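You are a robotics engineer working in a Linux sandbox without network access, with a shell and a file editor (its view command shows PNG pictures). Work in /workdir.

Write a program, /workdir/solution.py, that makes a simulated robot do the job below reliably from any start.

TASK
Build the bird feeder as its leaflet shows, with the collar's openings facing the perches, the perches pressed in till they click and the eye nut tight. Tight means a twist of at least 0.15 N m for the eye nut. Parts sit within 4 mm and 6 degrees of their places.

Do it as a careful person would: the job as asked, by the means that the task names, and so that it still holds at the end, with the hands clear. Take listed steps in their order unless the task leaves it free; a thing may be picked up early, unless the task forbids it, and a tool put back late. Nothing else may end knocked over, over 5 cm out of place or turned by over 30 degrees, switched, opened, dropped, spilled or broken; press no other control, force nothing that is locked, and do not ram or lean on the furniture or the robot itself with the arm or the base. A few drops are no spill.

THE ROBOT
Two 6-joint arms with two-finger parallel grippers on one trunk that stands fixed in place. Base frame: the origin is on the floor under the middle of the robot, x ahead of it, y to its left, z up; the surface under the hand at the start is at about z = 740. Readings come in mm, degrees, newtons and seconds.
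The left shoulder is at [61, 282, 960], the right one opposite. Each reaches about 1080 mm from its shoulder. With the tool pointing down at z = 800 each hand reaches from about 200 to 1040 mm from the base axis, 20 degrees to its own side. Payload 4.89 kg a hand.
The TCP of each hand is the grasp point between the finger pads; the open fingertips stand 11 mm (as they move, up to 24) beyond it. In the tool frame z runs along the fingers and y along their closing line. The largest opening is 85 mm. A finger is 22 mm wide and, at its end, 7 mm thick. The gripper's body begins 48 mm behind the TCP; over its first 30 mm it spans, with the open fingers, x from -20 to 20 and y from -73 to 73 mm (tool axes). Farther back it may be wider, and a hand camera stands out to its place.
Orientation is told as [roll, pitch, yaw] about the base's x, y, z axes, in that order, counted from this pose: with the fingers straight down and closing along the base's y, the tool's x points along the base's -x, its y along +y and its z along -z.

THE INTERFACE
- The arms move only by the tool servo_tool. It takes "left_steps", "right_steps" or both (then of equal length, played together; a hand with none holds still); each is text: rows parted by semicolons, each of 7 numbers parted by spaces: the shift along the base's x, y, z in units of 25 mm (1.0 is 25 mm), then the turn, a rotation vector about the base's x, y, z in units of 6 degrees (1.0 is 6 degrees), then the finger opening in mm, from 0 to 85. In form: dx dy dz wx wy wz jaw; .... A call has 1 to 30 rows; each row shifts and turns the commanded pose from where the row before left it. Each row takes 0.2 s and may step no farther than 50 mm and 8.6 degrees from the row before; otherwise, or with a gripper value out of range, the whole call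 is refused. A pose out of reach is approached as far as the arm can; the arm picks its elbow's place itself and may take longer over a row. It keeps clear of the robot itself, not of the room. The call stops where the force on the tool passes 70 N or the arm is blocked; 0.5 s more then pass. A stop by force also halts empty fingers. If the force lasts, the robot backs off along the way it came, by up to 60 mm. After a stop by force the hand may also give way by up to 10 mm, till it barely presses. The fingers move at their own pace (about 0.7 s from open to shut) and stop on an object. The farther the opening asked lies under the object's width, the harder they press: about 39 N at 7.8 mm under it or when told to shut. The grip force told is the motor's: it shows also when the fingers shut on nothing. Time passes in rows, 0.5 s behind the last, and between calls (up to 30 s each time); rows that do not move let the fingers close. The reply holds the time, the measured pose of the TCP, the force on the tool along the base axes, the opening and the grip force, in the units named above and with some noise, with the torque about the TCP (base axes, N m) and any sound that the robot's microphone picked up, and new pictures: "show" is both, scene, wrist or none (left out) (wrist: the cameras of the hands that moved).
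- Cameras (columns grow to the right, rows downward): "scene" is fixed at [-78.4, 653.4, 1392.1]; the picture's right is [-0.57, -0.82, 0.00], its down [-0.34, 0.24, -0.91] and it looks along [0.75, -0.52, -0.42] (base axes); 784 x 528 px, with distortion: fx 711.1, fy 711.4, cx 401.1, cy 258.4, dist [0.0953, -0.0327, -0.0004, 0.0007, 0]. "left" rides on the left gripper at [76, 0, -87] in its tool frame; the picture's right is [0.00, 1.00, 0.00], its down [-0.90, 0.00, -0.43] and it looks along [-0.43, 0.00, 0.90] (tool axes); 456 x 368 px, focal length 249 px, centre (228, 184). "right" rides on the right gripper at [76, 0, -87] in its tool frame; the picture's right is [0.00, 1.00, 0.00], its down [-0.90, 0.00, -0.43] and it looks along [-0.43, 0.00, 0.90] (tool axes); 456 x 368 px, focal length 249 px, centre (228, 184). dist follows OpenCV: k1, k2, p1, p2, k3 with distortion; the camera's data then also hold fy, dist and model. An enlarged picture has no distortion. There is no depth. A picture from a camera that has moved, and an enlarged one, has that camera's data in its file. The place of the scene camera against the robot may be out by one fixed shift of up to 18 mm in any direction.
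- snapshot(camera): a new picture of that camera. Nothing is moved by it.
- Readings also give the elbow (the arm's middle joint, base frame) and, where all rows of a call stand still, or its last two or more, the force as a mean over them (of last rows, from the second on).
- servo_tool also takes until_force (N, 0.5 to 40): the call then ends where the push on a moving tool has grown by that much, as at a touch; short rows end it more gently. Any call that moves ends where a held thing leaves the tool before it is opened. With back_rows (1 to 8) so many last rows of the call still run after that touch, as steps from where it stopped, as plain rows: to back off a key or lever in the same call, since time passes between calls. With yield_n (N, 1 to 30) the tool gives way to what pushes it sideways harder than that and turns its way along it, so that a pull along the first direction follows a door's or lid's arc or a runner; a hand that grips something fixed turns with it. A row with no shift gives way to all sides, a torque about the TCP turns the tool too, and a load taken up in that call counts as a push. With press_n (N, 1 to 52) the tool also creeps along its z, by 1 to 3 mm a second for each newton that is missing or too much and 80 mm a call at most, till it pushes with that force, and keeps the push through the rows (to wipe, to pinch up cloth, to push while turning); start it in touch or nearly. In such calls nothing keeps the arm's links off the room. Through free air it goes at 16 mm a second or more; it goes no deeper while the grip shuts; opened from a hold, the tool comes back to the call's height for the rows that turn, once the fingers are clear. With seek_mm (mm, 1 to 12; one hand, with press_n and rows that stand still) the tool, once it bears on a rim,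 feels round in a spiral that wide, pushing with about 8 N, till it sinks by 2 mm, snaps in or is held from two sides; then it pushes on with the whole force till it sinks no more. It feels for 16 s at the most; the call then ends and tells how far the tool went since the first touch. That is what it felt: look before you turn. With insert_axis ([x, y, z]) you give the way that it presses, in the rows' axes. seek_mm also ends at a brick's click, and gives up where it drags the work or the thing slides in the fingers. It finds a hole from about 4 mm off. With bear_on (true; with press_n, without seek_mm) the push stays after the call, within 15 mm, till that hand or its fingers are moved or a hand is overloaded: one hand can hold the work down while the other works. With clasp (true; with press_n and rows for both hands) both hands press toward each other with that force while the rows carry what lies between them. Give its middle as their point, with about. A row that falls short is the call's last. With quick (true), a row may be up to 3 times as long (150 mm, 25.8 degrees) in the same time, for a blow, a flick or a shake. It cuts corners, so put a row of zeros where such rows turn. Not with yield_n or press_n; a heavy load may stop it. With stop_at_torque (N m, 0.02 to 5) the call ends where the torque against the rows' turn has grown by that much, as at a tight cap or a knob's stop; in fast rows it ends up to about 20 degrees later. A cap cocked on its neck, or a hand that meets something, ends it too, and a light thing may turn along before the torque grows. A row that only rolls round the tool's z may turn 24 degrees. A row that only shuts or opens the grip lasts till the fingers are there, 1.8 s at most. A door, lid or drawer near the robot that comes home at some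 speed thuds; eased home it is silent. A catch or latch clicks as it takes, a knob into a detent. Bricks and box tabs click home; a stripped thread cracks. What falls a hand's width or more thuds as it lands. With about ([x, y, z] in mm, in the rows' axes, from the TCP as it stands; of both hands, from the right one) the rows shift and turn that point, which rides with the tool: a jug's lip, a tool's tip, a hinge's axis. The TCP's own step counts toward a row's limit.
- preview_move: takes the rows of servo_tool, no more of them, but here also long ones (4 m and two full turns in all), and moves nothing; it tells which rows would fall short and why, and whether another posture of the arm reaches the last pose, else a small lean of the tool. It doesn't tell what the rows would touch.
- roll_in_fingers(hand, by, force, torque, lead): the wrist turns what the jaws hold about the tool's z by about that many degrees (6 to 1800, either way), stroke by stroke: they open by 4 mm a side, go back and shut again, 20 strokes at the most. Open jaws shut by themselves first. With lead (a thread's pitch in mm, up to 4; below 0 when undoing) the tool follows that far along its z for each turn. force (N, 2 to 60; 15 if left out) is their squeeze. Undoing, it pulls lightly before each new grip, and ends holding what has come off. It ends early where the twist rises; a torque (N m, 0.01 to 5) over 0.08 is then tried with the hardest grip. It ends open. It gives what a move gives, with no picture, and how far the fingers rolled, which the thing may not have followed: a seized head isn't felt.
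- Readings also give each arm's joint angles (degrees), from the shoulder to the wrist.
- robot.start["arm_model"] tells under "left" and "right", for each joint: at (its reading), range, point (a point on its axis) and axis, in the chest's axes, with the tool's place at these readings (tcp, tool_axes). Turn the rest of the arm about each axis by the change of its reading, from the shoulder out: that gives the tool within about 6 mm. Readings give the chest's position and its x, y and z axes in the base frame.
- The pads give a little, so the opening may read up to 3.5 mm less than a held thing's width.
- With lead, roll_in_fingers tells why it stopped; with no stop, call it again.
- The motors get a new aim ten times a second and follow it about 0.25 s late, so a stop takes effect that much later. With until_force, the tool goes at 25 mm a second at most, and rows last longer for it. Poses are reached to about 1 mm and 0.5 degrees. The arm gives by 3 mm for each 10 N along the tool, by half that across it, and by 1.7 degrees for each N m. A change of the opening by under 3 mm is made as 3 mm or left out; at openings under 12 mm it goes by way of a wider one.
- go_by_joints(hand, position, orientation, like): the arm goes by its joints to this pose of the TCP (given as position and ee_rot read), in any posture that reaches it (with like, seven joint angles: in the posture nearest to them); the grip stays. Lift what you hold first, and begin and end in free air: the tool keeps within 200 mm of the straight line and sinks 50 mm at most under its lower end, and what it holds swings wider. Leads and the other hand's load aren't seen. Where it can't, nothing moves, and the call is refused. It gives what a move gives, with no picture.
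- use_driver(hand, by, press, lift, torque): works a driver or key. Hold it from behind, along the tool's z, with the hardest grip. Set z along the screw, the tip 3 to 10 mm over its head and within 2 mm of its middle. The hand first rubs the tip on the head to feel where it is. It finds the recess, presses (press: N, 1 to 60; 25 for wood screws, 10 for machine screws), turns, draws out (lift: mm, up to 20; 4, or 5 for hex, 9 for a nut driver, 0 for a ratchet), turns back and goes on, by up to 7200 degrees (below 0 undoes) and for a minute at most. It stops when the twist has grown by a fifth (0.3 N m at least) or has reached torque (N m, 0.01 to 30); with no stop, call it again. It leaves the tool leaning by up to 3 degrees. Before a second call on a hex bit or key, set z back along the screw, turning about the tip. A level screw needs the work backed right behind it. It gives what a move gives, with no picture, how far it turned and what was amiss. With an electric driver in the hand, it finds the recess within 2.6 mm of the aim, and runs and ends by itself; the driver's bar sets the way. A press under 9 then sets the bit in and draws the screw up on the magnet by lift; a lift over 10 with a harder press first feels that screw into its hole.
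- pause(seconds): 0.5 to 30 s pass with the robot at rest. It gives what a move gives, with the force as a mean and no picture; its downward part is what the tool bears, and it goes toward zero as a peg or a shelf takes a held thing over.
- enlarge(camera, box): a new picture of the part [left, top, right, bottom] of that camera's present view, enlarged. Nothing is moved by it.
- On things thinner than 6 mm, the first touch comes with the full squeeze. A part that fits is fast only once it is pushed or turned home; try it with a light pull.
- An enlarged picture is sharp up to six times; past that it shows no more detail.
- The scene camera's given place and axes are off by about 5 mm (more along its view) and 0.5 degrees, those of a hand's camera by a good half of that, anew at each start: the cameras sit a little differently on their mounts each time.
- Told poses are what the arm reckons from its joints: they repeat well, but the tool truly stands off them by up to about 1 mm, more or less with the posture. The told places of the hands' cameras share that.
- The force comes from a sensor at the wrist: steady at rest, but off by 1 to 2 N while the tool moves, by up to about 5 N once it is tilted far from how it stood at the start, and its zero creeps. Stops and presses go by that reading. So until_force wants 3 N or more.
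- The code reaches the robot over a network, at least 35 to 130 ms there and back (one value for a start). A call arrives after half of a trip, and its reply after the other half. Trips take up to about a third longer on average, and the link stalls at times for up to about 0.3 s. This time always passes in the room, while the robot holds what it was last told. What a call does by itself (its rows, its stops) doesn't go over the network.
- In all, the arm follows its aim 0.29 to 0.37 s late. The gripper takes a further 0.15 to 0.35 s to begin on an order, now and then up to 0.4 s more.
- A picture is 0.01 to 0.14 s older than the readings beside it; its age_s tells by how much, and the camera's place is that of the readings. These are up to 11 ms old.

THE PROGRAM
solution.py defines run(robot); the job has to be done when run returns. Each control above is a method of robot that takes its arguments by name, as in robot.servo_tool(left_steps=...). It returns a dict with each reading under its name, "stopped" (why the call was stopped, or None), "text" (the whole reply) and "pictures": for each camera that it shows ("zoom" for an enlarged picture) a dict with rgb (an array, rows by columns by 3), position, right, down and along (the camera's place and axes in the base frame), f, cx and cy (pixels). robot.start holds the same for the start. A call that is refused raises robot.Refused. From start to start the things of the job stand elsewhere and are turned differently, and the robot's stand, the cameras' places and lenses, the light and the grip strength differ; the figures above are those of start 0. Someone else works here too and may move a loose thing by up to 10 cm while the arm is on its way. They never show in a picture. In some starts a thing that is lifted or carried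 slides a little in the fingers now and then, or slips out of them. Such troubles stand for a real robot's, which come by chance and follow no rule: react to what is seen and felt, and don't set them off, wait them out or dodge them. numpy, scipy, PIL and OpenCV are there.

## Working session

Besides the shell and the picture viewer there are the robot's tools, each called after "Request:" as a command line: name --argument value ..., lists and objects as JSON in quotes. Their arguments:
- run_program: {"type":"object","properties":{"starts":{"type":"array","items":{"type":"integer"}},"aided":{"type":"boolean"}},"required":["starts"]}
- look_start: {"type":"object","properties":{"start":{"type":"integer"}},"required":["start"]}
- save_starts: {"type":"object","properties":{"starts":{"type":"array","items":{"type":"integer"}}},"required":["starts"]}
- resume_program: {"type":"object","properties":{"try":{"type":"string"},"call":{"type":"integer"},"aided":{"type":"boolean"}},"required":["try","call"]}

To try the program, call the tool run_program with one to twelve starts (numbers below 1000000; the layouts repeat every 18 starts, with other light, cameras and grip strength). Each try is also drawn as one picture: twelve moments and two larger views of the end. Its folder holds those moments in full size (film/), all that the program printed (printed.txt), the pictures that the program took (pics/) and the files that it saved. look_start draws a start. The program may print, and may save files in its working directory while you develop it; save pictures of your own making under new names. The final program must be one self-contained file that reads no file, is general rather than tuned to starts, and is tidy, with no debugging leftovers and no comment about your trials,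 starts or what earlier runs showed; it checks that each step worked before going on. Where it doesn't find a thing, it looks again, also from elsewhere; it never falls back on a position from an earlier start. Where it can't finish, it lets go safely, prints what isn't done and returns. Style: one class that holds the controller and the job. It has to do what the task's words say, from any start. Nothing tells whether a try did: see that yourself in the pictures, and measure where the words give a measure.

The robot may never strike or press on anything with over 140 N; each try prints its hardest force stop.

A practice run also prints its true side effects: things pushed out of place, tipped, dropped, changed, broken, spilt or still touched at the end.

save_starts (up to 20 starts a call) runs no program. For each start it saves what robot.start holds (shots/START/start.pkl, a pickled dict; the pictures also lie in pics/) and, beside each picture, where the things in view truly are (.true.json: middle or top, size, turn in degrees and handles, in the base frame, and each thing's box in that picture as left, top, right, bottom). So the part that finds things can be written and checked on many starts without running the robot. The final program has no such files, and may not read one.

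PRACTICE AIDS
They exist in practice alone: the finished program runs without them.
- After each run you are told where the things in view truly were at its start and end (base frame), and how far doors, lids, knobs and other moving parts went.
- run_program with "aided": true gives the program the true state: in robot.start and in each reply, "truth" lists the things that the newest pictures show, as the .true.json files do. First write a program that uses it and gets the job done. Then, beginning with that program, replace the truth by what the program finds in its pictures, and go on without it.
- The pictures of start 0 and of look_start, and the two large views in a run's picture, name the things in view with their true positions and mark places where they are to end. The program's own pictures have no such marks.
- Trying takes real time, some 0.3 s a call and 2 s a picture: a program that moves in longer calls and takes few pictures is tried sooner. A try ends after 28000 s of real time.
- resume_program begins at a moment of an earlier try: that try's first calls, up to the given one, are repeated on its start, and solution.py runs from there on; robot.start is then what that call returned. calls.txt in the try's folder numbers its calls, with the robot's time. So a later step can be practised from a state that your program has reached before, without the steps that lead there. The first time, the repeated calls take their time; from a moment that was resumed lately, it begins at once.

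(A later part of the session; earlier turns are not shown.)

```bash
cd /workdir; cat src/d_look.py; cat scratch/log.sh scratch/off.py scratch/show.py scratch/ed.py
```

```text
    # ---- Looking

    def viewpoint(self, hand, point, distance, yaw, lean, name=None):
        """A free tool pose, near the wished yaw and lean, from which the camera sees a point."""
        arm, cloud = self.arms[hand], self.obstacles()
        others = self.obstacles(name) if name else np.empty((0, 3))
        others = others[others[:, 2] > point[2] + 10] - point
        yaw += self.sway + np.degrees(np.arctan2(*(point - arm.base)[1::-1])) / 2
        options = sorted((abs(turn - yaw) / 40 + abs(tilt - lean) / 20 + 2 * (far - 1), turn, tilt, far)
                         for turn in range(-120, 121, 15) for tilt in (0, 12, 25, 38)
                         for far in (1, 1.25, 1.6))
        best, least = None, np.inf
        for cost, turn, tilt, far in options:
            if cost > least:
                break
            tool = tool_pose((0, 0, 0), (0, -tilt, turn))
            ray = carry(tool, (-.2, 0, .98))
            tool[:3, 3] = point - ray * distance * far - carry(tool, arm.mount[:3, 3])
            reach, roll, _ = self.links(hand, tool)
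            if reach < 4 or roll < 0 or self.clearances(hand, tool, 85, cloud).min() < 25:
                continue
            in_sight = np.linalg.norm(np.cross(others, ray), axis=1) < 35
            cost += min(in_sight.sum() / 30, 2) + 10 / reach
            if cost < least:
                best, least = tool, cost
        if best is None:
            raise RuntimeError(f'the {hand} camera finds no place to look from')
        return best

    def look(self, hand, point, distance, yaw, lean, name=None):
        self.travel(hand, self.viewpoint(hand, point, distance, yaw, lean, name), 85)

    def survey(self, yaw=0):
        """Looks over the whole table for the parts that are loose and for what else stands there."""
        views = []
        for hand, x, y in (('left', 760, 280), ('left', 950, 280), ('left', 760, 0),
                           ('right', 950, 0), ('right', 950, -300), ('right', 760, -300)):
            self.look(hand, np.array([x, y, self.table]), 390, yaw, 12 * (x > 900))
            views.append(self.picture(hand))
        ground = np.dstack([self.cells, np.full(self.room.shape, self.table)])
        bare = np.max([self.sample(view.colours['wood'] * view.open, self.project(view, ground))
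                       for view in views], axis=0) > .6
        bare = cv2.morphologyEx(bare.astype(np.uint8), cv2.MORPH_OPEN, np.ones((3, 3)))
        top = cv2.morphologyEx(bare, cv2.MORPH_CLOSE, np.ones((19, 19)))
        self.room = top.astype(float)
        names = ['dish'] * (not self.mounted) + [name for name in ORDER if name not in self.mounted]
        self.places = {name: place for name, place in self.places.items() if name == 'dish'}
        for name in names + names:
            place = self.search(name, views)
            if place is not None:
                self.places[name] = self.alike(name, place)
        for view in views:
            self.hide(view, self.things())
        seen = np.max([self.sample(view.open, self.project(view, ground)) for view in views], axis=0)
        foreign = cv2.morphologyEx(((seen > .9) & (bare == 0)).astype(np.uint8), cv2.MORPH_OPEN,
                                   np.ones((2, 2)))
        self.room = 10 * cv2.distanceTransform(top & (1 - foreign), cv2.DIST_L2, 5)
        depth = 10 * cv2.distanceTransform(foreign, cv2.DIST_L2, 5)
        behind = (depth > 0) & (depth < 110) & (np.cumsum(bare, axis=0) > 5)
        behind &= np.indices(behind.shape).sum(0) % 2 == 0
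        self.clutter = np.c_[self.cells[behind], self.table + 2 * depth[behind]]
        self.find_block()

    def alike(self, name, place):
        """Keeps the dish's yaw, which its outline does not show."""
        if name == 'dish' and name in self.places:
            return pose(place[:3, 3], (0, 0, yaw_of(self.places[name])))
        return place

    def find_block(self):
        """Notes where the block is, while both perches stand in it."""
        perches = [self.places.get(name) for name in ORDER if name.startswith('perch')]
        if all(place is not None and upright(place) for place in perches):
            first, second = (place[:3, 3] for place in perches)
            yaw = np.degrees(np.arctan2(*(second - first)[1::-1]))
            place = pose((*(first + second)[:2] / 2, self.table + 16), (0, 0, yaw))
            self.block = carry(place, np.mgrid[-65:66:10, -25:26:10, :1].reshape(3, -1).T)

    def spot(self, hand, name):
        """Brings the places of a part and of its neighbours up to date from one picture."""
        view, found = self.picture(hand), False
        loose = self.things().keys() - self.mounted.keys()
        for other in sorted(loose, key=lambda other: (other != name, other)):
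            part, place = part_of(other), self.places[other]
            covered = other == 'dish' and 'tube' in self.mounted
            if other != name and (covered or self.showing(view, part, place) < .99):
                continue
            score, shifted = self.match(view, part, place, 6)
            if score < .6 or other == name != 'dish':
                better = self.search(other, [view], place[:3, 3])
                if better is not None and self.match(view, part, better, 1)[0] > score + .03:
                    self.places[other] = shifted = self.alike(other, better)
                    score = .6
            if other == name and score > .35:
                self.places[name], found = shifted, True
        self.find_block()
        return found

    def close_up(self, hand, name, place, margin=0):
        """An enlarged picture of a part, without what other parts hide of it."""
        corners = carry(place, part_of(name).corners)
        view = self.picture(hand, np.vstack([corners + shift for shift in (
            *margin * np.eye(3), *-margin * np.eye(3))]))
        eye = self.camera(view)[:3, 3]

        def distance(other, there):
            return np.linalg.norm(carry(there, part_of(other).middle) - eye)

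        self.hide(view, {other: there for other, there in self.things().items()
                         if other not in (name, 'dish')
                         and (name == 'dish' or distance(other, there) < distance(name, place))})
        return view

    def find(self, hand, name, yaw=0, lean=0):
        """Brings a hand's camera over a part, looking elsewhere if it is not where it was."""
        part = part_of(name)
        for turn in (0, 45, -45, 0):
            if name not in self.places:
                self.survey(turn)
            if name in self.places:
                self.look(hand, carry(self.places[name], part.middle), 190 + 1.5 * part.radius,
                          yaw + turn, lean, name)
                if self.spot(hand, name):
                    return
                if turn:
                    self.survey(turn)
        raise RuntimeError(f'the {name} is not to be seen')

    def fit_resting(self, views, name, place, slack=1):
        """Fits a part that rests on the table, starting from about where it is."""
        part = part_of(name)
        rest, place = nearest_rest(part.rests, place), self.settled(name, place)
        spread = ((6, 6, 1.5, 12 * part.flat + .1, 2, 8) if rest[0] % 180
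                  else (6, 6, slack, .1 * slack, .1 * slack, 8 * part.flat + .05))
        pivot = pose(carry(place, part.middle), (0, 0, heading_of(place, rest)))
        return self.fit(views, part, place, spread, pivot)

    def fit_dish(self, view, slack=1):
        """Fits the dish to a picture: first its rim, then its yaw by the sockets."""
        dish, place = PARTS['dish'], self.settled('dish', self.places['dish'])
        place, agreeing = max((self.fit_resting([view], 'dish', start, slack)
                               for start in (place, self.match(view, dish, place, 15)[1])),
                              key=lambda option: option[1])
        if 'perch 2' in self.mounted:
            return place, agreeing
        return self.fit([view], dish, self.socket_yaw(view, place),
                        (1, 1, slack, .1 * slack, .1 * slack, 1), widths=(1.5, 1.2, .8, .6))

    def measure(self, hand, name):
        """Finds the exact pose of a loose part, with the hand that is to use it."""
        part = part_of(name)
        if name == 'dish' and self.mounted:
            self.look(hand, self.places[name][:3, 3], 300, 0, 38 if 'top' in self.mounted else 12)
            self.follow_dish(hand)
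            return
        self.find(hand, name, *(-40, 25) * (name == 'collar'))
        views = [self.close_up(hand, name, self.places[name])]
        place, agreeing = (self.fit_dish(views[0]) if name == 'dish'
                           else self.fit_resting(views, name, self.places[name]))
        fallen = name in self.fallen or not (upright(place) or name == 'nut')
        if (name == 'collar' or part.flat) and not fallen:
            self.look(hand, carry(place, part.middle), 190 + 1.5 * part.radius, 40, 25, name)
            views.append(self.close_up(hand, name, place))
            place, agreeing = self.fit_resting(views, name, place)
        if name != 'dish' and (fallen or agreeing < .55):
            views, place, agreeing = self.examine(hand, name)
        if agreeing < .45:
            if name != 'dish':
                del self.places[name]
            raise RuntimeError(f'the {name} does not look as expected')
        self.places[name] = place
        if name == 'collar' and upright(place) and self.at_rest(name, place):
            self.places[name] = self.arch_yaw(views, place)

    def examine(self, hand, name):
        """Views and fits a part that may have fallen in any way, also onto other things."""
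        part, place, views = part_of(name), self.places[name], []
        for yaw, lean in ((0, 0), (-50, 25), (50, 25)):
            self.look(hand, carry(place, part.middle), 210 + part.radius, yaw, lean, name)
            views.append(self.close_up(hand, name, place, 25))
        place, agreeing = self.fit_anyhow(views, part, carry(place, part.middle))
        if self.at_rest(name, place):
            flat, share = self.fit_resting(views, name, place)
            if share > agreeing - .05:
                return views, flat, share
        return views, place, agreeing

    def dish_before(self, view):
        """The dish's pose before a camera whose seat on its hand is not known yet."""
        arm, options = self.arms[view.hand], []
        for depth in (8, -8, 0):
            arm.correction = pose((0, 0, depth))
            place, agreeing = self.fit_dish(view, 6)
            options.append((agreeing, inverse(self.camera(view)) @ place))
        return max(options, key=lambda option: option[0])[1]

    def calibrate(self, hand):
        """Finds from views of the dish how a camera sits on its hand."""
        views, singly = [], []
        self.arms[hand].correction = pose()
        self.find(hand, 'dish', -55)
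        for distance, yaw, lean in ((205, -35, 38), (205, 35, 38), (400, 55, 0), (0, 0, 0)):
            views.append(self.close_up(hand, 'dish', self.places['dish'], 3))
            singly.append(self.dish_before(views[-1]))
            place = self.places['dish'] = self.camera(views[-1]) @ singly[-1]
            if distance:
                self.look(hand, place[:3, 3], distance, yaw, lean, 'dish')
        for slack in (9, .02):
            level = pose((*place[:2, 3], self.table), (0, 0, yaw_of(place)))
            place, agreeing = self.fit(views, PARTS['dish'], level, (9, 9, slack, .1, .1, 5),
                                       widths=[.8] * 4, singly=singly)
            if agreeing < .7 or np.abs(self.arms[hand].correction[:3, 3]).max() > 18:
                raise RuntimeError('the views of the dish do not agree')
            if abs(place[2, 3] - self.table) > 8:
                self.table = place[2, 3]
        self.places['dish'] = place

    def follow_dish(self, hand):
        """Measures the dish again from where the hand is."""
        load = self.arms[hand].load
        view = self.close_up(hand, 'dish', self.places['dish'])
        if load:
            self.hide(view, {load.name: view.tool @ load.grip})
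        place, agreeing = self.fit_dish(view, .7)
        if agreeing < .55:
            self.spot(hand, 'dish')
            raise RuntimeError('the dish is not where it was')
        self.places['dish'] = place

    def follow_load(self, hand):
        """Allows for the held part having slid in the fingers; tells by how much."""
        load, tool = self.arms[hand].load, self.measured(hand)
        part, place = part_of(load.name), tool @ load.grip
        pads = pose(carry(tool, (0, 0, fingertip(load.width) - 8)), (0, 0, yaw_of(tool)))
        slides = [pads @ pose(turn=(0, tilt, 0)) @ inverse(pads) @ raised(place, -sag)
                  for sag in range(0, 28 if part.height > 38 else 15, 7)
                  for tilt in (0,) + (-10, 10, -20, 20) * (not load.name.startswith('perch'))]
        view = self.picture(hand, np.vstack([carry(slid, part.corners) for slid in slides]))
        steady = self.fit([view], part, place, (.3, .3, .3, .2, .4, .2), pads, (2, 1.2, .8))[1]
        if steady > .75:
            return 0
        spread = (.3, .2, 4, .2, .1 if load.name.startswith('perch') else 4, .2)
        expected, seen, agreeing = len(self.contour(view, part, place, True)[0]) + 1, place, 0
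        for slid in slides:
            slid, share = self.fit([view], part, slid, spread, pads)
            share *= min(len(self.contour(view, part, slid, True)[0]) / (.9 * expected), 1)
            if share > agreeing:
                seen, agreeing = slid, share
        if agreeing < max(steady + .15, .55):
            if steady < .3:
                raise RuntimeError(f'the {load.name} is not where it should be in the fingers')
            return 0
        load.grip = inverse(tool) @ seen
        return np.linalg.norm(carry(seen, part.corners) - carry(place, part.corners), axis=1).max()

    def inspect(self, hand, name):
        """Measures how a part sits in the feeder."""
        part, views = part_of(name), []
        for yaw in (-40, 40):
            self.look(hand, carry(self.things()[name], part.middle), 220 + part.radius, yaw, 25, name)
            if not views or name != 'nut':
                self.follow_dish(hand)
            views.append(self.close_up(hand, name, self.things()[name]))
        place = self.things()[name]
        place, agreeing = max(
            (self.fit(views, part, raised(place, height) @ pose(turn=(0, 0, yaw)),
                      (2, 2, 4, 1, 1, 8 if part.flat else .1))
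             for height in (0, 7, -7) for yaw in range(0, 180 if part.flat else 1, 30)),
            key=lambda option: option[1])
        off = (inverse(self.places['dish']) @ place)[:2, 3]
        if agreeing < .4 or abs(np.hypot(*off) - SOCKET_OFFSET * name.startswith('perch')) > 6:
            del self.mounted[name]
            self.places[name] = self.settled(name, place)
            raise RuntimeError(f'the {name} is not in its place')
        if name == 'collar':
            place = self.arch_yaw(views, place)
        elif name.startswith('perch'):
            turn = wrapped(np.degrees(np.arctan2(off[1], off[0])), 180)
            self.places['dish'] = self.places['dish'] @ pose(turn=(0, 0, turn))
        self.mounted[name] = inverse(self.places['dish']) @ place
        self.places.pop(name, None)

#!/bin/sh
# log.sh RUN pattern : short log
for d in /workdir/runs/$1*; do echo "== $(basename $d)"; grep -E "$2" $d/printed.txt | sed -E 's/ at \[[^]]*\]//; s/goal \[[^]]*\]//; s/  +/ /g' | cut -c1-${3:-150}; done
import sys,json,glob,pickle,time
sys.path.insert(0,'/workdir'); sys.path.insert(0,'/workdir/scratch')
from main import *
from tp import tile
np.set_printoptions(precision=2,suppress=True,linewidth=200)
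NAMES={'feeder dish':'dish','seed cone':'cone','port collar':'collar','perch':'perch','seed tube':'tube','tube top':'top','rain roof':'roof','eye nut':'nut'}
def start(s): return pickle.load(open(f'/workdir/shots/{s}/start.pkl','rb'))
def builder(s): return FeederBuilder(SimpleNamespace(start=start(s)))
def truth(s):
    T={}
    for f in glob.glob(f'/workdir/shots/{s}/pics/*.true.json'):
        d=json.load(open(f)); L=d if isinstance(d,list) else d.get('things',d)
        for t in L:
            if t['name'] in NAMES: T[(NAMES[t['name']],t['centre'][0],t['centre'][1])]=t
    return T
def places(b,s):
    P={};k=0
    for (n,x,y),t in truth(s).items():
        part=PARTS[n]; m=np.array([x,y,0.])
        if n=='perch': k+=1; P['perch %d'%k]=b.resting(part,part.rests[0],t['yaw'],m)
        elif n=='nut': P[n]=b.resting(part,part.rests[0],t['yaw']-90,m)
        else: P[n]=b.resting(part,part.rests[0],t['yaw'] if part.keyed else 0,m)
    return P
def draw(b,view,rgb,things,s=1,creases=True):
    im=cv2.resize(rgb,None,fx=s,fy=s,interpolation=cv2.INTER_CUBIC)
    op=cv2.resize(view.open,None,fx=s,fy=s)>.5; im[~op]=im[~op]*.6+np.array([0,0,100])
    for n,T in things.items():
        X=b.contour(view,part_of(n),T,creases)[0]
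        for u in b.project(view,X): cv2.circle(im,tuple(np.round(((u+.5)*s-.5)*8).astype(int)),6,(255,0,255),-1,cv2.LINE_AA,3)
    return im
_B={}
def load(run,k):
    "builder in the state of picture k, the view, and the saved record"
    run=f'/workdir/runs/{run}'
    d=pickle.load(open(f'{run}/v{k:03d}.pkl','rb'))
    b=builder(0); b.places=d['places']; b.mounted=d['mounted']; b.table=d['table']; b.room=d['room'].astype(float)
    for h,a in d['arms'].items(): vars(b.arms[h]).update(a)
    return b,b.develop(d['hand'],d['data'],d['gap']),d
def paint(v):
    C={'green':(0,170,0),'red':(255,0,0),'yellow':(255,255,0),'black':(0,0,0),'pale':(200,220,255),'wood':(130,100,70)}
    im=sum(v.colours[k][...,None]*np.array(c) for k,c in C.items())
    return np.clip(im*(0.4+0.6*v.open[...,None]),0,255).astype(np.uint8)
from off import *
# show.py RUN k:name ...   draws the truth-free state of the program on its pictures
run=sys.argv[1]; ims=[]; N=[]
for a in sys.argv[2:]:
    k,_,n=a.partition(':'); b,v,d=load(run,int(k)); th=b.things(); arm=b.arms[v.hand]
    if arm.load: th[arm.load.name]=v.tool@arm.load.grip
    ims.append(draw(b,v,d['data']['rgb'],{m:T for m,T in th.items() if n and m.startswith(n)},1) if n!='raw' else d['data']['rgb']); N.append(a+' '+d['stack'][-2 if len(d['stack'])>1 else -1])
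tile(ims,min(4,len(ims)),names=N,scale=.9 if len(ims)>3 else 1)
def sub(f,a,b):
    f='/workdir/'+f; s=open(f).read(); assert s.count(a)==1,(f,a,s.count(a)); open(f,'w').write(s.replace(a,b))
def method(f,name,text):
    "replace a whole method"
    import re
    f='/workdir/'+f; s=open(f).read()
    m=re.search(r'(    @staticmethod\n)?    def %s\(.*?(?=\n    def |\n    @staticmethod|\n    # ----|\n\ndef |\Z)'%name,s,re.S); assert m,name
    open(f,'w').write(s[:m.start()]+(text.strip('\n')+'\n' if text.strip() else '')+s[m.end()+(0 if text.strip() else 1):]+('\n' if m.end()==len(s) else ''))
```

```bash
cd /workdir/runs; for s in 55 56 58 59; do echo == $s; awk '/DROPPED cone/{p=1} p{print} /RESULT cone/{exit}' 023_start$s/printed.txt | grep -E 'DROPPED|LANDED|Trouble|EXAMINED|TAKE|at call|SLID|GRIP|lower' | sed -E 's/  +/ /g' | cut -c1-190 | head -24; done
```

```text
== 55
DROPPED cone from [ 706.7 -294.5 739. ] tool at [696.3, -294.9, 974.8] dish [ 835.6 -225.2]
Trouble: the cone slipped out of the fingers.
 at call 66 picture 28 ['mount', 'insert', 'travel', 'travel', 'move', 'check_hold']
LANDED cone [([753.0, -338.0, 753.0], 112, 139)]
 v034 EXAMINED 0.98 rest 1 14s cone at [ 752.9 -339.1 752. ] yaw 95.8 tilt 112.5 ERR [-0.1 -1.1 -1. ] dyaw -42.2 truetilt 112
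TAKE cone right cost 2.5 [ 0. 20. -84.2] goal [ 762.8 -350. 759.6] call 80 t 130.5
Trouble: the fingers did not get hold of the cone.
 at call 84 picture 36 ['mount', 'fetch', 'lift', 'take', 'take', 'shut']
 v042 EXAMINED 0.95 rest 1 15s cone at [ 752.3 -339.1 751.8] yaw 95.7 tilt 112.4 ERR [-0.7 -1.1 -1.2] dyaw -42.3 truetilt 112
TAKE cone right cost 2.5 [ 0. 20. -84.3] goal [ 762.8 -350. 759.6] call 103 t 178.1
Trouble: the fingers did not get hold of the cone.
 at call 107 picture 44 ['mount', 'fetch', 'lift', 'take', 'take', 'shut']
 v050 EXAMINED 0.97 rest 1 20s cone at [ 752. -338.9 751.7] yaw 95.2 tilt 112.3 ERR [ 0. -0.9 -1.3] dyaw -42.8 truetilt 112
TAKE cone right cost 2.5 [ 0. 20. -84.8] goal [ 762.8 -350. 759.6] call 121 t 219.8
Trouble: the fingers did not get hold of the cone.
 at call 125 picture 52 ['mount', 'fetch', 'lift', 'take', 'take', 'shut']
 v058 EXAMINED 0.96 rest 1 13s cone at [ 750.8 -339. 751.8] yaw 95.4 tilt 112.4 ERR [-0.2 -1. -1.2] dyaw -41.6 truetilt 112
TAKE cone right cost 2.5 [ -0. 20. -84.6] goal [ 762.8 -350. 759.6] call 140 t 262.5
Trouble: the fingers did not get hold of the cone.
 at call 144 picture 60 ['mount', 'fetch', 'lift', 'take', 'take', 'shut']
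== 56
DROPPED cone from [797.8 94.9 738.5] tool at [814.7, 1.2, 968.1] dish [851.2 -90.7]
Trouble: the cone slipped out of the fingers.
 at call 74 picture 28 ['mount', 'insert', 'travel', 'travel', 'move', 'check_hold']
LANDED cone [([789.0, 8.0, 753.0], 112, 116)]
 v034 EXAMINED 0.97 rest 1 20s cone at [788.7 6. 752.2] yaw 88.6 tilt 111.8 ERR [-0.3 -2. -0.8] dyaw 9.6 truetilt 112
TAKE cone left cost 3.1 [ 0. -20. -91.4] goal [722.8 -70. 759.6] call 95 t 152.9
 v036 GRIP [0.19, 0.67, 0.67, 0.26, 0.69, 0.32, 0.12, 0.24, 0.09, 0.64, 0.1, 0.12, 0.19, 0.12, 0.04, 0.11] gap 16.8 cone at [789.4 6. 770.3] yaw 88.6 tilt 111.8 ERR [-0.6 6. -1.7] dyaw 7.6 t
 SLID 13.5 cone at [789.3 6.5 776.3] yaw 88.6 tilt 130.6 ERR [-0.7 6.5 4.3] dyaw 7.6 truetilt 110
 lower [698.8 -69.9] short 10.1 [-0.1 0.1 0.7]
 v041 EXAMINED 0.98 rest 1 15s cone at [713.6 -69.3 752.1] yaw 174.1 tilt 112.3 ERR [-0.4 -2.3 -0.9] dyaw 9.1 truetilt 112
 v046 EXAMINED 0.96 rest 1 11s cone at [713.6 -67.2 751.9] yaw 174.1 tilt 112.2 ERR [-0.4 -0.2 -1.1] dyaw 9.1 truetilt 112
TAKE cone right cost 2.9 [ 0. 20. -5.9] goal [722.4 -66.7 759.6] call 128 t 224.4
Trouble: the fingers did not get hold of the cone.
 at call 133 picture 48 ['mount', 'fetch', 'lift', 'take', 'take', 'shut']
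 v054 EXAMINED 0.97 rest 1 16s cone at [713.7 -66.5 751.9] yaw 174.2 tilt 112.2 ERR [-0.3 0.5 -1.1] dyaw 9.2 truetilt 112
TAKE cone right cost 2.9 [ 0. 20. -5.8] goal [722.4 -66.7 759.6] call 148 t 264.3
Trouble: the fingers did not get hold of the cone.
 at call 153 picture 56 ['mount', 'fetch', 'lift', 'take', 'take', 'shut']
 v062 EXAMINED 0.96 rest 1 22s cone at [713.5 -66.8 752. ] yaw 174.1 tilt 111.6 ERR [-0.5 0.2 -1. ] dyaw 9.1 truetilt 112
TAKE cone right cost 2.9 [ 0. 20. -5.9] goal [722.4 -66.7 759.6] call 167 t 303.7
Trouble: the fingers did not get hold of the cone.
 at call 172 picture 64 ['mount', 'fetch', 'lift', 'take', 'take', 'shut']
 v070 EXAMINED 0.96 rest 1 14s cone at [713.5 -66.8 752. ] yaw 174.1 tilt 112.0 ERR [-0.5 0.2 -1. ] dyaw 9.1 truetilt 112
TAKE cone right cost 2.9 [ 0. 20. -5.9] goal [722.4 -66.7 759.6] call 187 t 344.9
== 58
DROPPED cone from [778. 135.3 738.9] tool at [813.5, 1.9, 969.2] dish [ 859.9 -119.4]
Trouble: the cone slipped out of the fingers.
 at call 72 picture 28 ['mount', 'insert', 'travel', 'travel', 'move', 'check_hold']
LANDED cone [([906.0, 115.0, 753.0], 112, 238)]
 v034 EXAMINED 0.96 rest 1 16s cone at [905.3 115.1 752.2] yaw -143.0 tilt 112.3 ERR [-0.7 0.1 -0.8] dyaw 9.0 truetilt 112
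TAKE cone left cost 3.9 [ 0. 0. 37.] goal [742.8 -60. 759.6] call 90 t 160.7
Trouble: the cone is not where it should be in the fingers.
 at call 96 picture 37 ['mount', 'fetch', 'lift', 'follow_load', 'follow_load']
 lower [903.5 127.5] short -2.3 [ 0.1 -0.5 1.2]
 v043 EXAMINED 0.94 rest 1 17s cone at [920.1 139.8 752.2] yaw -143.7 tilt 111.1 ERR [ 0.1 -0.2 -0.8] dyaw 8.3 truetilt 112
TAKE cone left cost 3.3 [ 0. -20. 36.3] goal [742.8 -60. 759.6] call 121 t 225.6
 v045 GRIP [0.13, 0.65, 0.69, 0.46, 0.67, 0.16, 0.08, 0.08, 0.08, 0.36, 0.1, 0.13, 0.04, 0.12, 0.03, 0.11] gap 16.8 cone at [920.1 139.3 770.4] yaw -143.7 tilt 111.1 ERR [-6.9 -4.7 -0.6] dya
 SLID 14.5 cone at [919.6 138.9 776.2] yaw -143.7 tilt 133.3 ERR [-7.4 -5.1 5.2] dyaw 9.3 truetilt 112
 lower [720.4 -59.9] short 11.4 [ 0.4 -0.3 2.4]
 v050 EXAMINED 0.96 rest 1 19s cone at [731.6 -60.7 752.1] yaw -176.7 tilt 112.1 ERR [ 0.6 0.3 -0.9] dyaw 8.3 truetilt 112
TAKE cone right cost 3.5 [ 0. -36. 3.3] goal [741.1 -53.6 759.6] call 144 t 278.5
 v052 GRIP [0.39, 0.71, 0.48, 0.48, 0.12, 0.38, 0.42, 0.42, 0.34, 0.29, 0.14, 0.16, 0.15, 0.11, 0.51, 0.13] gap 16.5 cone at [731.9 -61.6 770. ] yaw -176.7 tilt 112.1 ERR [-9.1 -0.6 -2. ] dy
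 SLID 7.4 cone at [731.6 -61.1 773.2] yaw -176.7 tilt 97.0 ERR [-9.4 -0.1 1.2] dyaw 9.3 truetilt 109
Trouble: the cone has turned too far in the fingers.
 at call 151 picture 53 ['mount', 'fetch', 'set_down']
 lower [696.6 -62.5] short -2.0 [-0.4 -0.4 0.1]
 v059 EXAMINED 0.97 rest 1 13s cone at [724.7 -59.7 752.2] yaw -177.3 tilt 111.9 ERR [ 0.7 0.3 -0.8] dyaw 8.7 truetilt 112
TAKE cone right cost 3.6 [ 0. -36. 2.7] goal [741.1 -53.6 759.6] call 172 t 332.7
 v061 GRIP [0.63, 0.68, 0.35, 0.69, 0.78, 0.51, 0.56, 0.44, 0.23, 0.51, 0.04, 0.05, 0.06, 0.1, 0.48, 0.11] gap 16.8 cone at [724.3 -60.3 770.2] yaw -177.3 tilt 111.9 ERR [-8.7 -0.3 -1.8] dya
== 59
DROPPED cone from [696.4 36.1 738.5] tool at [757.6, -24.5, 965.6] dish [854. -90.7]
Trouble: the cone slipped out of the fingers.
 at call 53 picture 23 ['mount', 'insert', 'travel', 'travel', 'move', 'check_hold']
LANDED cone [([696.0, -3.0, 753.0], 112, 180)]
 v029 EXAMINED 0.98 rest 1 23s cone at [695.3 -4.1 752. ] yaw -56.4 tilt 111.9 ERR [-0.7 -1.1 -1. ] dyaw 42.6 truetilt 112
TAKE cone right cost 3.2 [ 0. 0. 123.6] goal [752.8 80. 759.6] call 70 t 111.5
Trouble: the cone is not where it should be in the fingers.
 at call 76 picture 32 ['mount', 'fetch', 'lift', 'follow_load', 'follow_load']
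 lower [701.6 -7.3] short -2.4 [-0.1 0.3 0.6]
 v038 EXAMINED 0.92 rest 1 17s cone at [691.2 7.1 752.4] yaw -55.7 tilt 111.7 ERR [-0.8 -0.9 -0.6] dyaw 42.3 truetilt 112
TAKE cone right cost 3.2 [ 0. 0. 124.3] goal [752.8 80. 759.6] call 98 t 169.4
Trouble: the cone is not where it should be in the fingers.
 at call 104 picture 41 ['mount', 'fetch', 'lift', 'follow_load', 'follow_load']
 lower [692.1 2.2] short -2.0 [-0.3 0.8 0.2]
 v047 EXAMINED 0.98 rest 1 17s cone at [681.6 15.8 752. ] yaw -54.8 tilt 112.0 ERR [-1.4 -1.2 -1. ] dyaw 42.2 truetilt 112
TAKE cone right cost 3.2 [ 0. 0. 125.2] goal [752.8 80. 759.6] call 125 t 225.4
Trouble: the cone is not where it should be in the fingers.
 at call 131 picture 50 ['mount', 'fetch', 'lift', 'follow_load', 'follow_load']
 lower [682.5 12.3] short -2.6 [-0.3 1.3 0.4]
 v056 EXAMINED 0.91 rest 1 14s cone at [672.1 25.9 752.3] yaw -53.7 tilt 112.2 ERR [-0.9 -0.1 -0.7] dyaw 42.3 truetilt 112
TAKE cone right cost 3.2 [ 0. 0. 126.3] goal [752.8 80. 759.6] call 153 t 282.0
Trouble: the cone is not where it should be in the fingers.
 at call 159 picture 59 ['mount', 'fetch', 'lift', 'follow_load', 'follow_load']
 lower [673. 22.2] short -2.6 [-0.4 0.8 0.7]
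```

```bash
cd /workdir/runs; for s in 54 55 59 60 62 ; do echo == $s; awk '/DROPPED tube/{p=1} p{print} /RESULT tube/{exit}' 023_start$s/printed.txt | grep -E 'DROPPED|LANDED|Trouble|EXAMINED|TAKE|SLID|GRIP|lower' | sed -E 's/  +/ /g; s/GRIP \[([^,]*,[^,]*,[^,]*)[^]]*\]/GRIP [\1]/' | cut -c1-160 | head -19; done
```

```text
== 54
DROPPED tube from [685.4 -86.8 739.4] tool at [681.6, -87.8, 982.0] dish [833.9 -48.9]
Trouble: the tube slipped out of the fingers.
LANDED tube [([704.0, -20.0, 765.0], 90, 133)]
 v138 EXAMINED 0.89 rest 1 10s tube at [704.9 -20.1 764.4] yaw 74.8 tilt 90.0 ERR [ 0.9 -0.1 -0.6] dyaw -0.2 truetilt 90
 v143 EXAMINED 0.89 rest 1 21s tube at [704. -20.4 764.8] yaw -105.1 tilt 90.1 ERR [ 0. -0.4 -0.2] dyaw -0.1 truetilt 90
TAKE tube left cost 2.4 [ 0. 50. -105.1] goal [750. 90. 740.] call 463 t 873.5
 v145 GRIP [0.81] gap 49.2 tube at [703.2 -20.1 782.8] yaw -105.0 tilt 90.1 ERR [-0.8 -1.1 -0.2] dyaw 0.0 truetilt 90
 lower [746.5 96.1] short 1.1 [-0.7 -2.4 -1.2]
 v150 EXAMINED 0.91 rest 0 12s tube at [749.3 90.5 789.9] yaw -145.8 tilt 179.9 ERR [-0.7 -0.5 -0.1] dyaw 44.2 truetilt 180
TAKE tube left cost 3.2 [ -0. -44. 30.] goal [750. 120. 765.] call 487 t 919.0
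 v152 GRIP [0.97] gap 49.2 tube at [749.2 90.6 807.4] yaw -145.7 tilt 179.8 ERR [-0.8 -0.4 -0.6] dyaw 44.3 truetilt 180
 lower [688.4 120.7] short -0.1 [ 0.2 -0.3 2.3]
 v157 EXAMINED 0.92 rest 1 18s tube at [699.7 120.5 763.4] yaw -0.1 tilt 89.9 ERR [-0.3 -0.5 -0.6] dyaw -0.1 truetilt 90
TAKE tube left cost 3.9 [ 0. 50. -0.1] goal [750. 100. 740.] call 510 t 970.1
 v159 GRIP [0.7, 0.7, 0.67] gap 48.5 tube at [699.7 120.6 781. ] yaw -0.2 tilt 89.9 ERR [-0.3 -0.4 -1. ] dyaw -0.2 truetilt 90
 lower [743.5 100. ] short -0.1 [-1.1 0.5 -0.9]
 v164 EXAMINED 0.90 rest 0 12s tube at [748.5 99.8 789.6] yaw -3.5 tilt 179.9 ERR [-0.5 -0.2 -0.4] dyaw 41.5 truetilt 180
Trouble: the arms find no way to fit the tube.
 v170 EXAMINED 0.92 rest 0 19s tube at [748.4 99.8 789.7] yaw 3.1 tilt 180.0 ERR [-0.6 -0.2 -0.3] dyaw -41.9 truetilt 180
== 55
DROPPED tube from [ 977.7 -292.5 739.8] tool at [974.4, -293.2, 959.8] dish [ 836.8 -227.7]
Trouble: the tube slipped out of the fingers.
LANDED tube [([978.0, -212.0, 765.0], 90, 142)]
 v177 EXAMINED 0.92 rest 1 13s tube at [ 977.2 -213.8 764.2] yaw -89.4 tilt 90.1 ERR [-0.8 -1.8 -0.8] dyaw 0.6 truetilt 90
TAKE tube right cost 6.5 [ 0. -44. 90.6] goal [740. -80. 740.] call 523 t 920.7
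 v179 GRIP [0.82] gap 49.6 tube at [ 978. -213.6 781.9] yaw -89.5 tilt 90.1 ERR [-0. -1.6 -1.1] dyaw 0.5 truetilt 90
 lower [740.1 -71.5] short 0.1 [ 1.2 -3. 0.9]
 v184 EXAMINED 0.94 rest 0 21s tube at [740.4 -80.7 789.3] yaw -145.5 tilt 179.7 ERR [-0.6 -1.7 -0.7] dyaw -32.5 truetilt 180
TAKE tube right cost 3.1 [ -0. -44. 30.] goal [ 750. -120. 765.] call 546 t 961.8
 v186 GRIP [0.96] gap 49.6 tube at [740.4 -80.4 807. ] yaw -145.5 tilt 179.7 ERR [-0.6 -0.4 -1. ] dyaw -32.5 truetilt 180
 lower [ 688.1 -119.4] short -0.1 [ 2.7 -1.4 0. ]
 v191 EXAMINED 0.91 rest 1 20s tube at [ 700.2 -113.1 764.1] yaw 1.0 tilt 89.9 ERR [-0.8 -0.1 -0.9] dyaw -0.0 truetilt 90
 v196 EXAMINED 0.95 rest 1 16s tube at [ 700.4 -114.6 764.2] yaw 1.2 tilt 90.2 ERR [-0.6 -1.6 -0.8] dyaw 0.2 truetilt 90
TAKE tube right cost 3.9 [ 0. 50. 1.2] goal [740. -80. 740.] call 582 t 1042.5
 v198 GRIP [0.72, 0.74, 0.74] gap 49.2 tube at [ 700.6 -115.4 782. ] yaw 1.2 tilt 90.2 ERR [-0.4 -0.4 -0. ] dyaw -0.8 truetilt 90
 lower [733.2 -80. ] short -0.7 [0.1 0.5 0.3]
 v203 EXAMINED 0.94 rest 0 12s tube at [740.7 -80.8 789.3] yaw 2.8 tilt 179.7 ERR [-0.3 -1.8 -0.7] dyaw -15.2 truetilt 180
Trouble: the arms find no way to fit the tube.
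 v209 EXAMINED 0.92 rest 0 13s tube at [740.8 -80.9 789.3] yaw -145.9 tilt 179.7 ERR [-0.2 -1.9 -0.7] dyaw 16.1 truetilt 180
== 59
DROPPED tube from [ 987.8 -203. 739.9] tool at [984.2, -203.2, 1025.1] dish [854.5 -89.8]
Trouble: the tube slipped out of the fingers.
LANDED tube [([1020.0, -63.0, 765.0], 90, 167)]
 v191 EXAMINED 0.86 rest 1 22s tube at [1019.1 -64.1 764.1] yaw 14.8 tilt 90.1 ERR [-0.9 -1.1 -0.9] dyaw -0.2 truetilt 90
Trouble: the arms find no way to fit the tube.
 v197 EXAMINED 0.84 rest 1 22s tube at [1019.2 -64. 764.1] yaw 14.8 tilt 90.3 ERR [-0.8 -1. -0.9] dyaw -0.2 truetilt 90
Trouble: the arms find no way to fit the tube.
 v203 EXAMINED 0.85 rest 1 26s tube at [1019. -64.1 764. ] yaw 14.9 tilt 89.9 ERR [-1. -1.1 -1. ] dyaw -0.1 truetilt 90
Trouble: the arms find no way to fit the tube.
 v209 EXAMINED 0.86 rest 1 14s tube at [1019. -64.2 764.1] yaw 14.8 tilt 90.3 ERR [-1. -1.2 -0.9] dyaw -0.2 truetilt 90
Trouble: the arms find no way to fit the tube.
 v215 EXAMINED 0.86 rest 1 22s tube at [1018.6 -63.9 764.7] yaw 14.8 tilt 90.1 ERR [-1.4 -0.9 -0.3] dyaw -0.2 truetilt 90
Trouble: the arms find no way to fit the tube.
== 60
DROPPED tube from [ 874.3 -267.7 739.6] tool at [870.4, -268.8, 1024.2] dish [ 870.4 -137.7]
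Trouble: the tube slipped out of the fingers.
LANDED tube [([1065.0, -293.0, 764.0], 90, 248)]
 v177 EXAMINED 0.78 rest 1 22s tube at [1064.7 -292.4 763.6] yaw 76.3 tilt 90.0 ERR [-0.3 0.6 -0.4] dyaw -0.7 truetilt 90
TAKE tube right cost 6.8 [ 21.2 18.7 -96.6] goal [ 810. -240. 765.] call 567 t 1024.1
 v179 GRIP [0.84] gap 49.6 tube at [1064.5 -292.4 781.7] yaw 76.3 tilt 90.0 ERR [ 0.5 0.6 -0.3] dyaw 0.3 truetilt 90
 lower [ 779. -243.9] short -1.5 [-0.8 0.6 0.6]
 v184 EXAMINED 0.97 rest 1 19s tube at [ 760.6 -239.3 763.4] yaw 0.0 tilt 89.6 ERR [ 0.6 0.7 -0.6] dyaw 0.0 truetilt 90
TAKE tube right cost 4.6 [0. 0. 0.] goal [730. -80. 765.] call 591 t 1071.6
 v186 GRIP [0.79] gap 48.0 tube at [ 760.6 -240. 782.1] yaw 0.0 tilt 89.6 ERR [ 0.6 0. -0.9] dyaw 0.0 truetilt 90
 lower [659.8 -80.1] short 54.5 [-1.7 0.7 -0.6]
 v191 EXAMINED 0.94 rest 1 14s tube at [ 673.2 -100.9 764.5] yaw 20.5 tilt 89.9 ERR [ 0.2 1.1 -0.5] dyaw 0.5 truetilt 90
TAKE tube right cost 6.6 [ 0. 50. 20.5] goal [680. -80. 740.] call 614 t 1119.7
 v193 GRIP [0.72, 0.77, 0.77] gap 48.4 tube at [ 673.2 -101. 782.6] yaw 20.5 tilt 89.9 ERR [ 0.2 -0. 0.6] dyaw 0.5 truetilt 90
 lower [673.5 -83.7] short 0.6 [-2.9 -1. -0.3]
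 v198 EXAMINED 0.83 rest 0 19s tube at [680.2 -79.4 789.5] yaw 145.5 tilt 179.9 ERR [ 0.2 0.6 -0.5] dyaw 9.5 truetilt 0
TAKE tube right cost 2.7 [ 0. -44. -30.] goal [730. -70. 765.] call 637 t 1159.0
 v200 GRIP [0.96] gap 48.4 tube at [680.5 -79. 807.6] yaw 145.5 tilt 179.9 ERR [-0.5 -0. -0.4] dyaw 10.5 truetilt 0
 lower [668.5 -70.6] short 0.1 [-1.3 2.6 -0.2]
== 62
DROPPED tube from [ 967.9 -254.2 739.3] tool at [911.1, -175.8, 1029.5] dish [807.8 -19.1]
Trouble: the tube slipped out of the fingers.
LANDED tube [([1025.0, -150.0, 765.0], 90, 253)]
 v191 EXAMINED 0.90 rest 1 13s tube at [1024.9 -148.5 764.7] yaw 39.5 tilt 89.8 ERR [-0.1 1.5 -0.3] dyaw 0.5 truetilt 90
TAKE tube right cost 5.1 [ 0. 36. -140.5] goal [ 830. -180. 765.] call 577 t 1212.3
 v193 GRIP [0.97] gap 49.9 tube at [1026.1 -149.3 782.3] yaw 39.5 tilt 89.7 ERR [ 1.1 0.7 -0.7] dyaw 0.5 truetilt 90
 lower [ 766.6 -180. ] short -0.1 [ 0. 1.7 -0.7]
 v198 EXAMINED 0.95 rest 1 22s tube at [ 780.8 -183.4 764.4] yaw -0.9 tilt 89.9 ERR [ 0.8 0.6 -0.6] dyaw 0.1 truetilt 90
TAKE tube right cost 4.2 [ 0. 0. -0.9] goal [ 808.3 -202.9 765. ] call 599 t 1260.6
 v200 GRIP [0.86] gap 49.3 tube at [ 780.6 -183.8 781.9] yaw -0.9 tilt 89.9 ERR [ 0.6 0.2 -0.1] dyaw 0.1 truetilt 90
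 lower [ 741.2 -185. ] short -0.6 [0. 1.5 0.2]
 v205 EXAMINED 0.87 rest 1 18s tube at [ 762.1 -189. 764.3] yaw -14.9 tilt 89.8 ERR [ 0.1 1. -0.7] dyaw 0.1 truetilt 90
TAKE tube right cost 6.4 [ -0. -44. 165.1] goal [ 760. -190. 740.] call 621 t 1310.6
 v207 GRIP [0.82] gap 49.3 tube at [ 762.4 -189. 782.9] yaw -14.9 tilt 89.8 ERR [ 0.4 0. -0.1] dyaw 0.1 truetilt 90
 lower [ 756.1 -183.3] short 0.8 [-0.3 0.9 1.5]
 v212 EXAMINED 0.83 rest 0 12s tube at [ 760. -189.1 789.4] yaw -145.0 tilt 179.9 ERR [-0. 0.9 -0.6] dyaw -15.0 truetilt 0
TAKE tube right cost 3.0 [ -0. -44. 30.] goal [ 770. -210. 765.] call 644 t 1354.9
 v214 GRIP [0.93] gap 49.3 tube at [ 759.6 -188.2 807.1] yaw -145.0 tilt 180.0 ERR [ 0.6 0.8 -0.9] dyaw -15.0 truetilt 0
 lower [ 708.2 -209.3] short -1.4 [ 0.7 1.9 -1.1]
```

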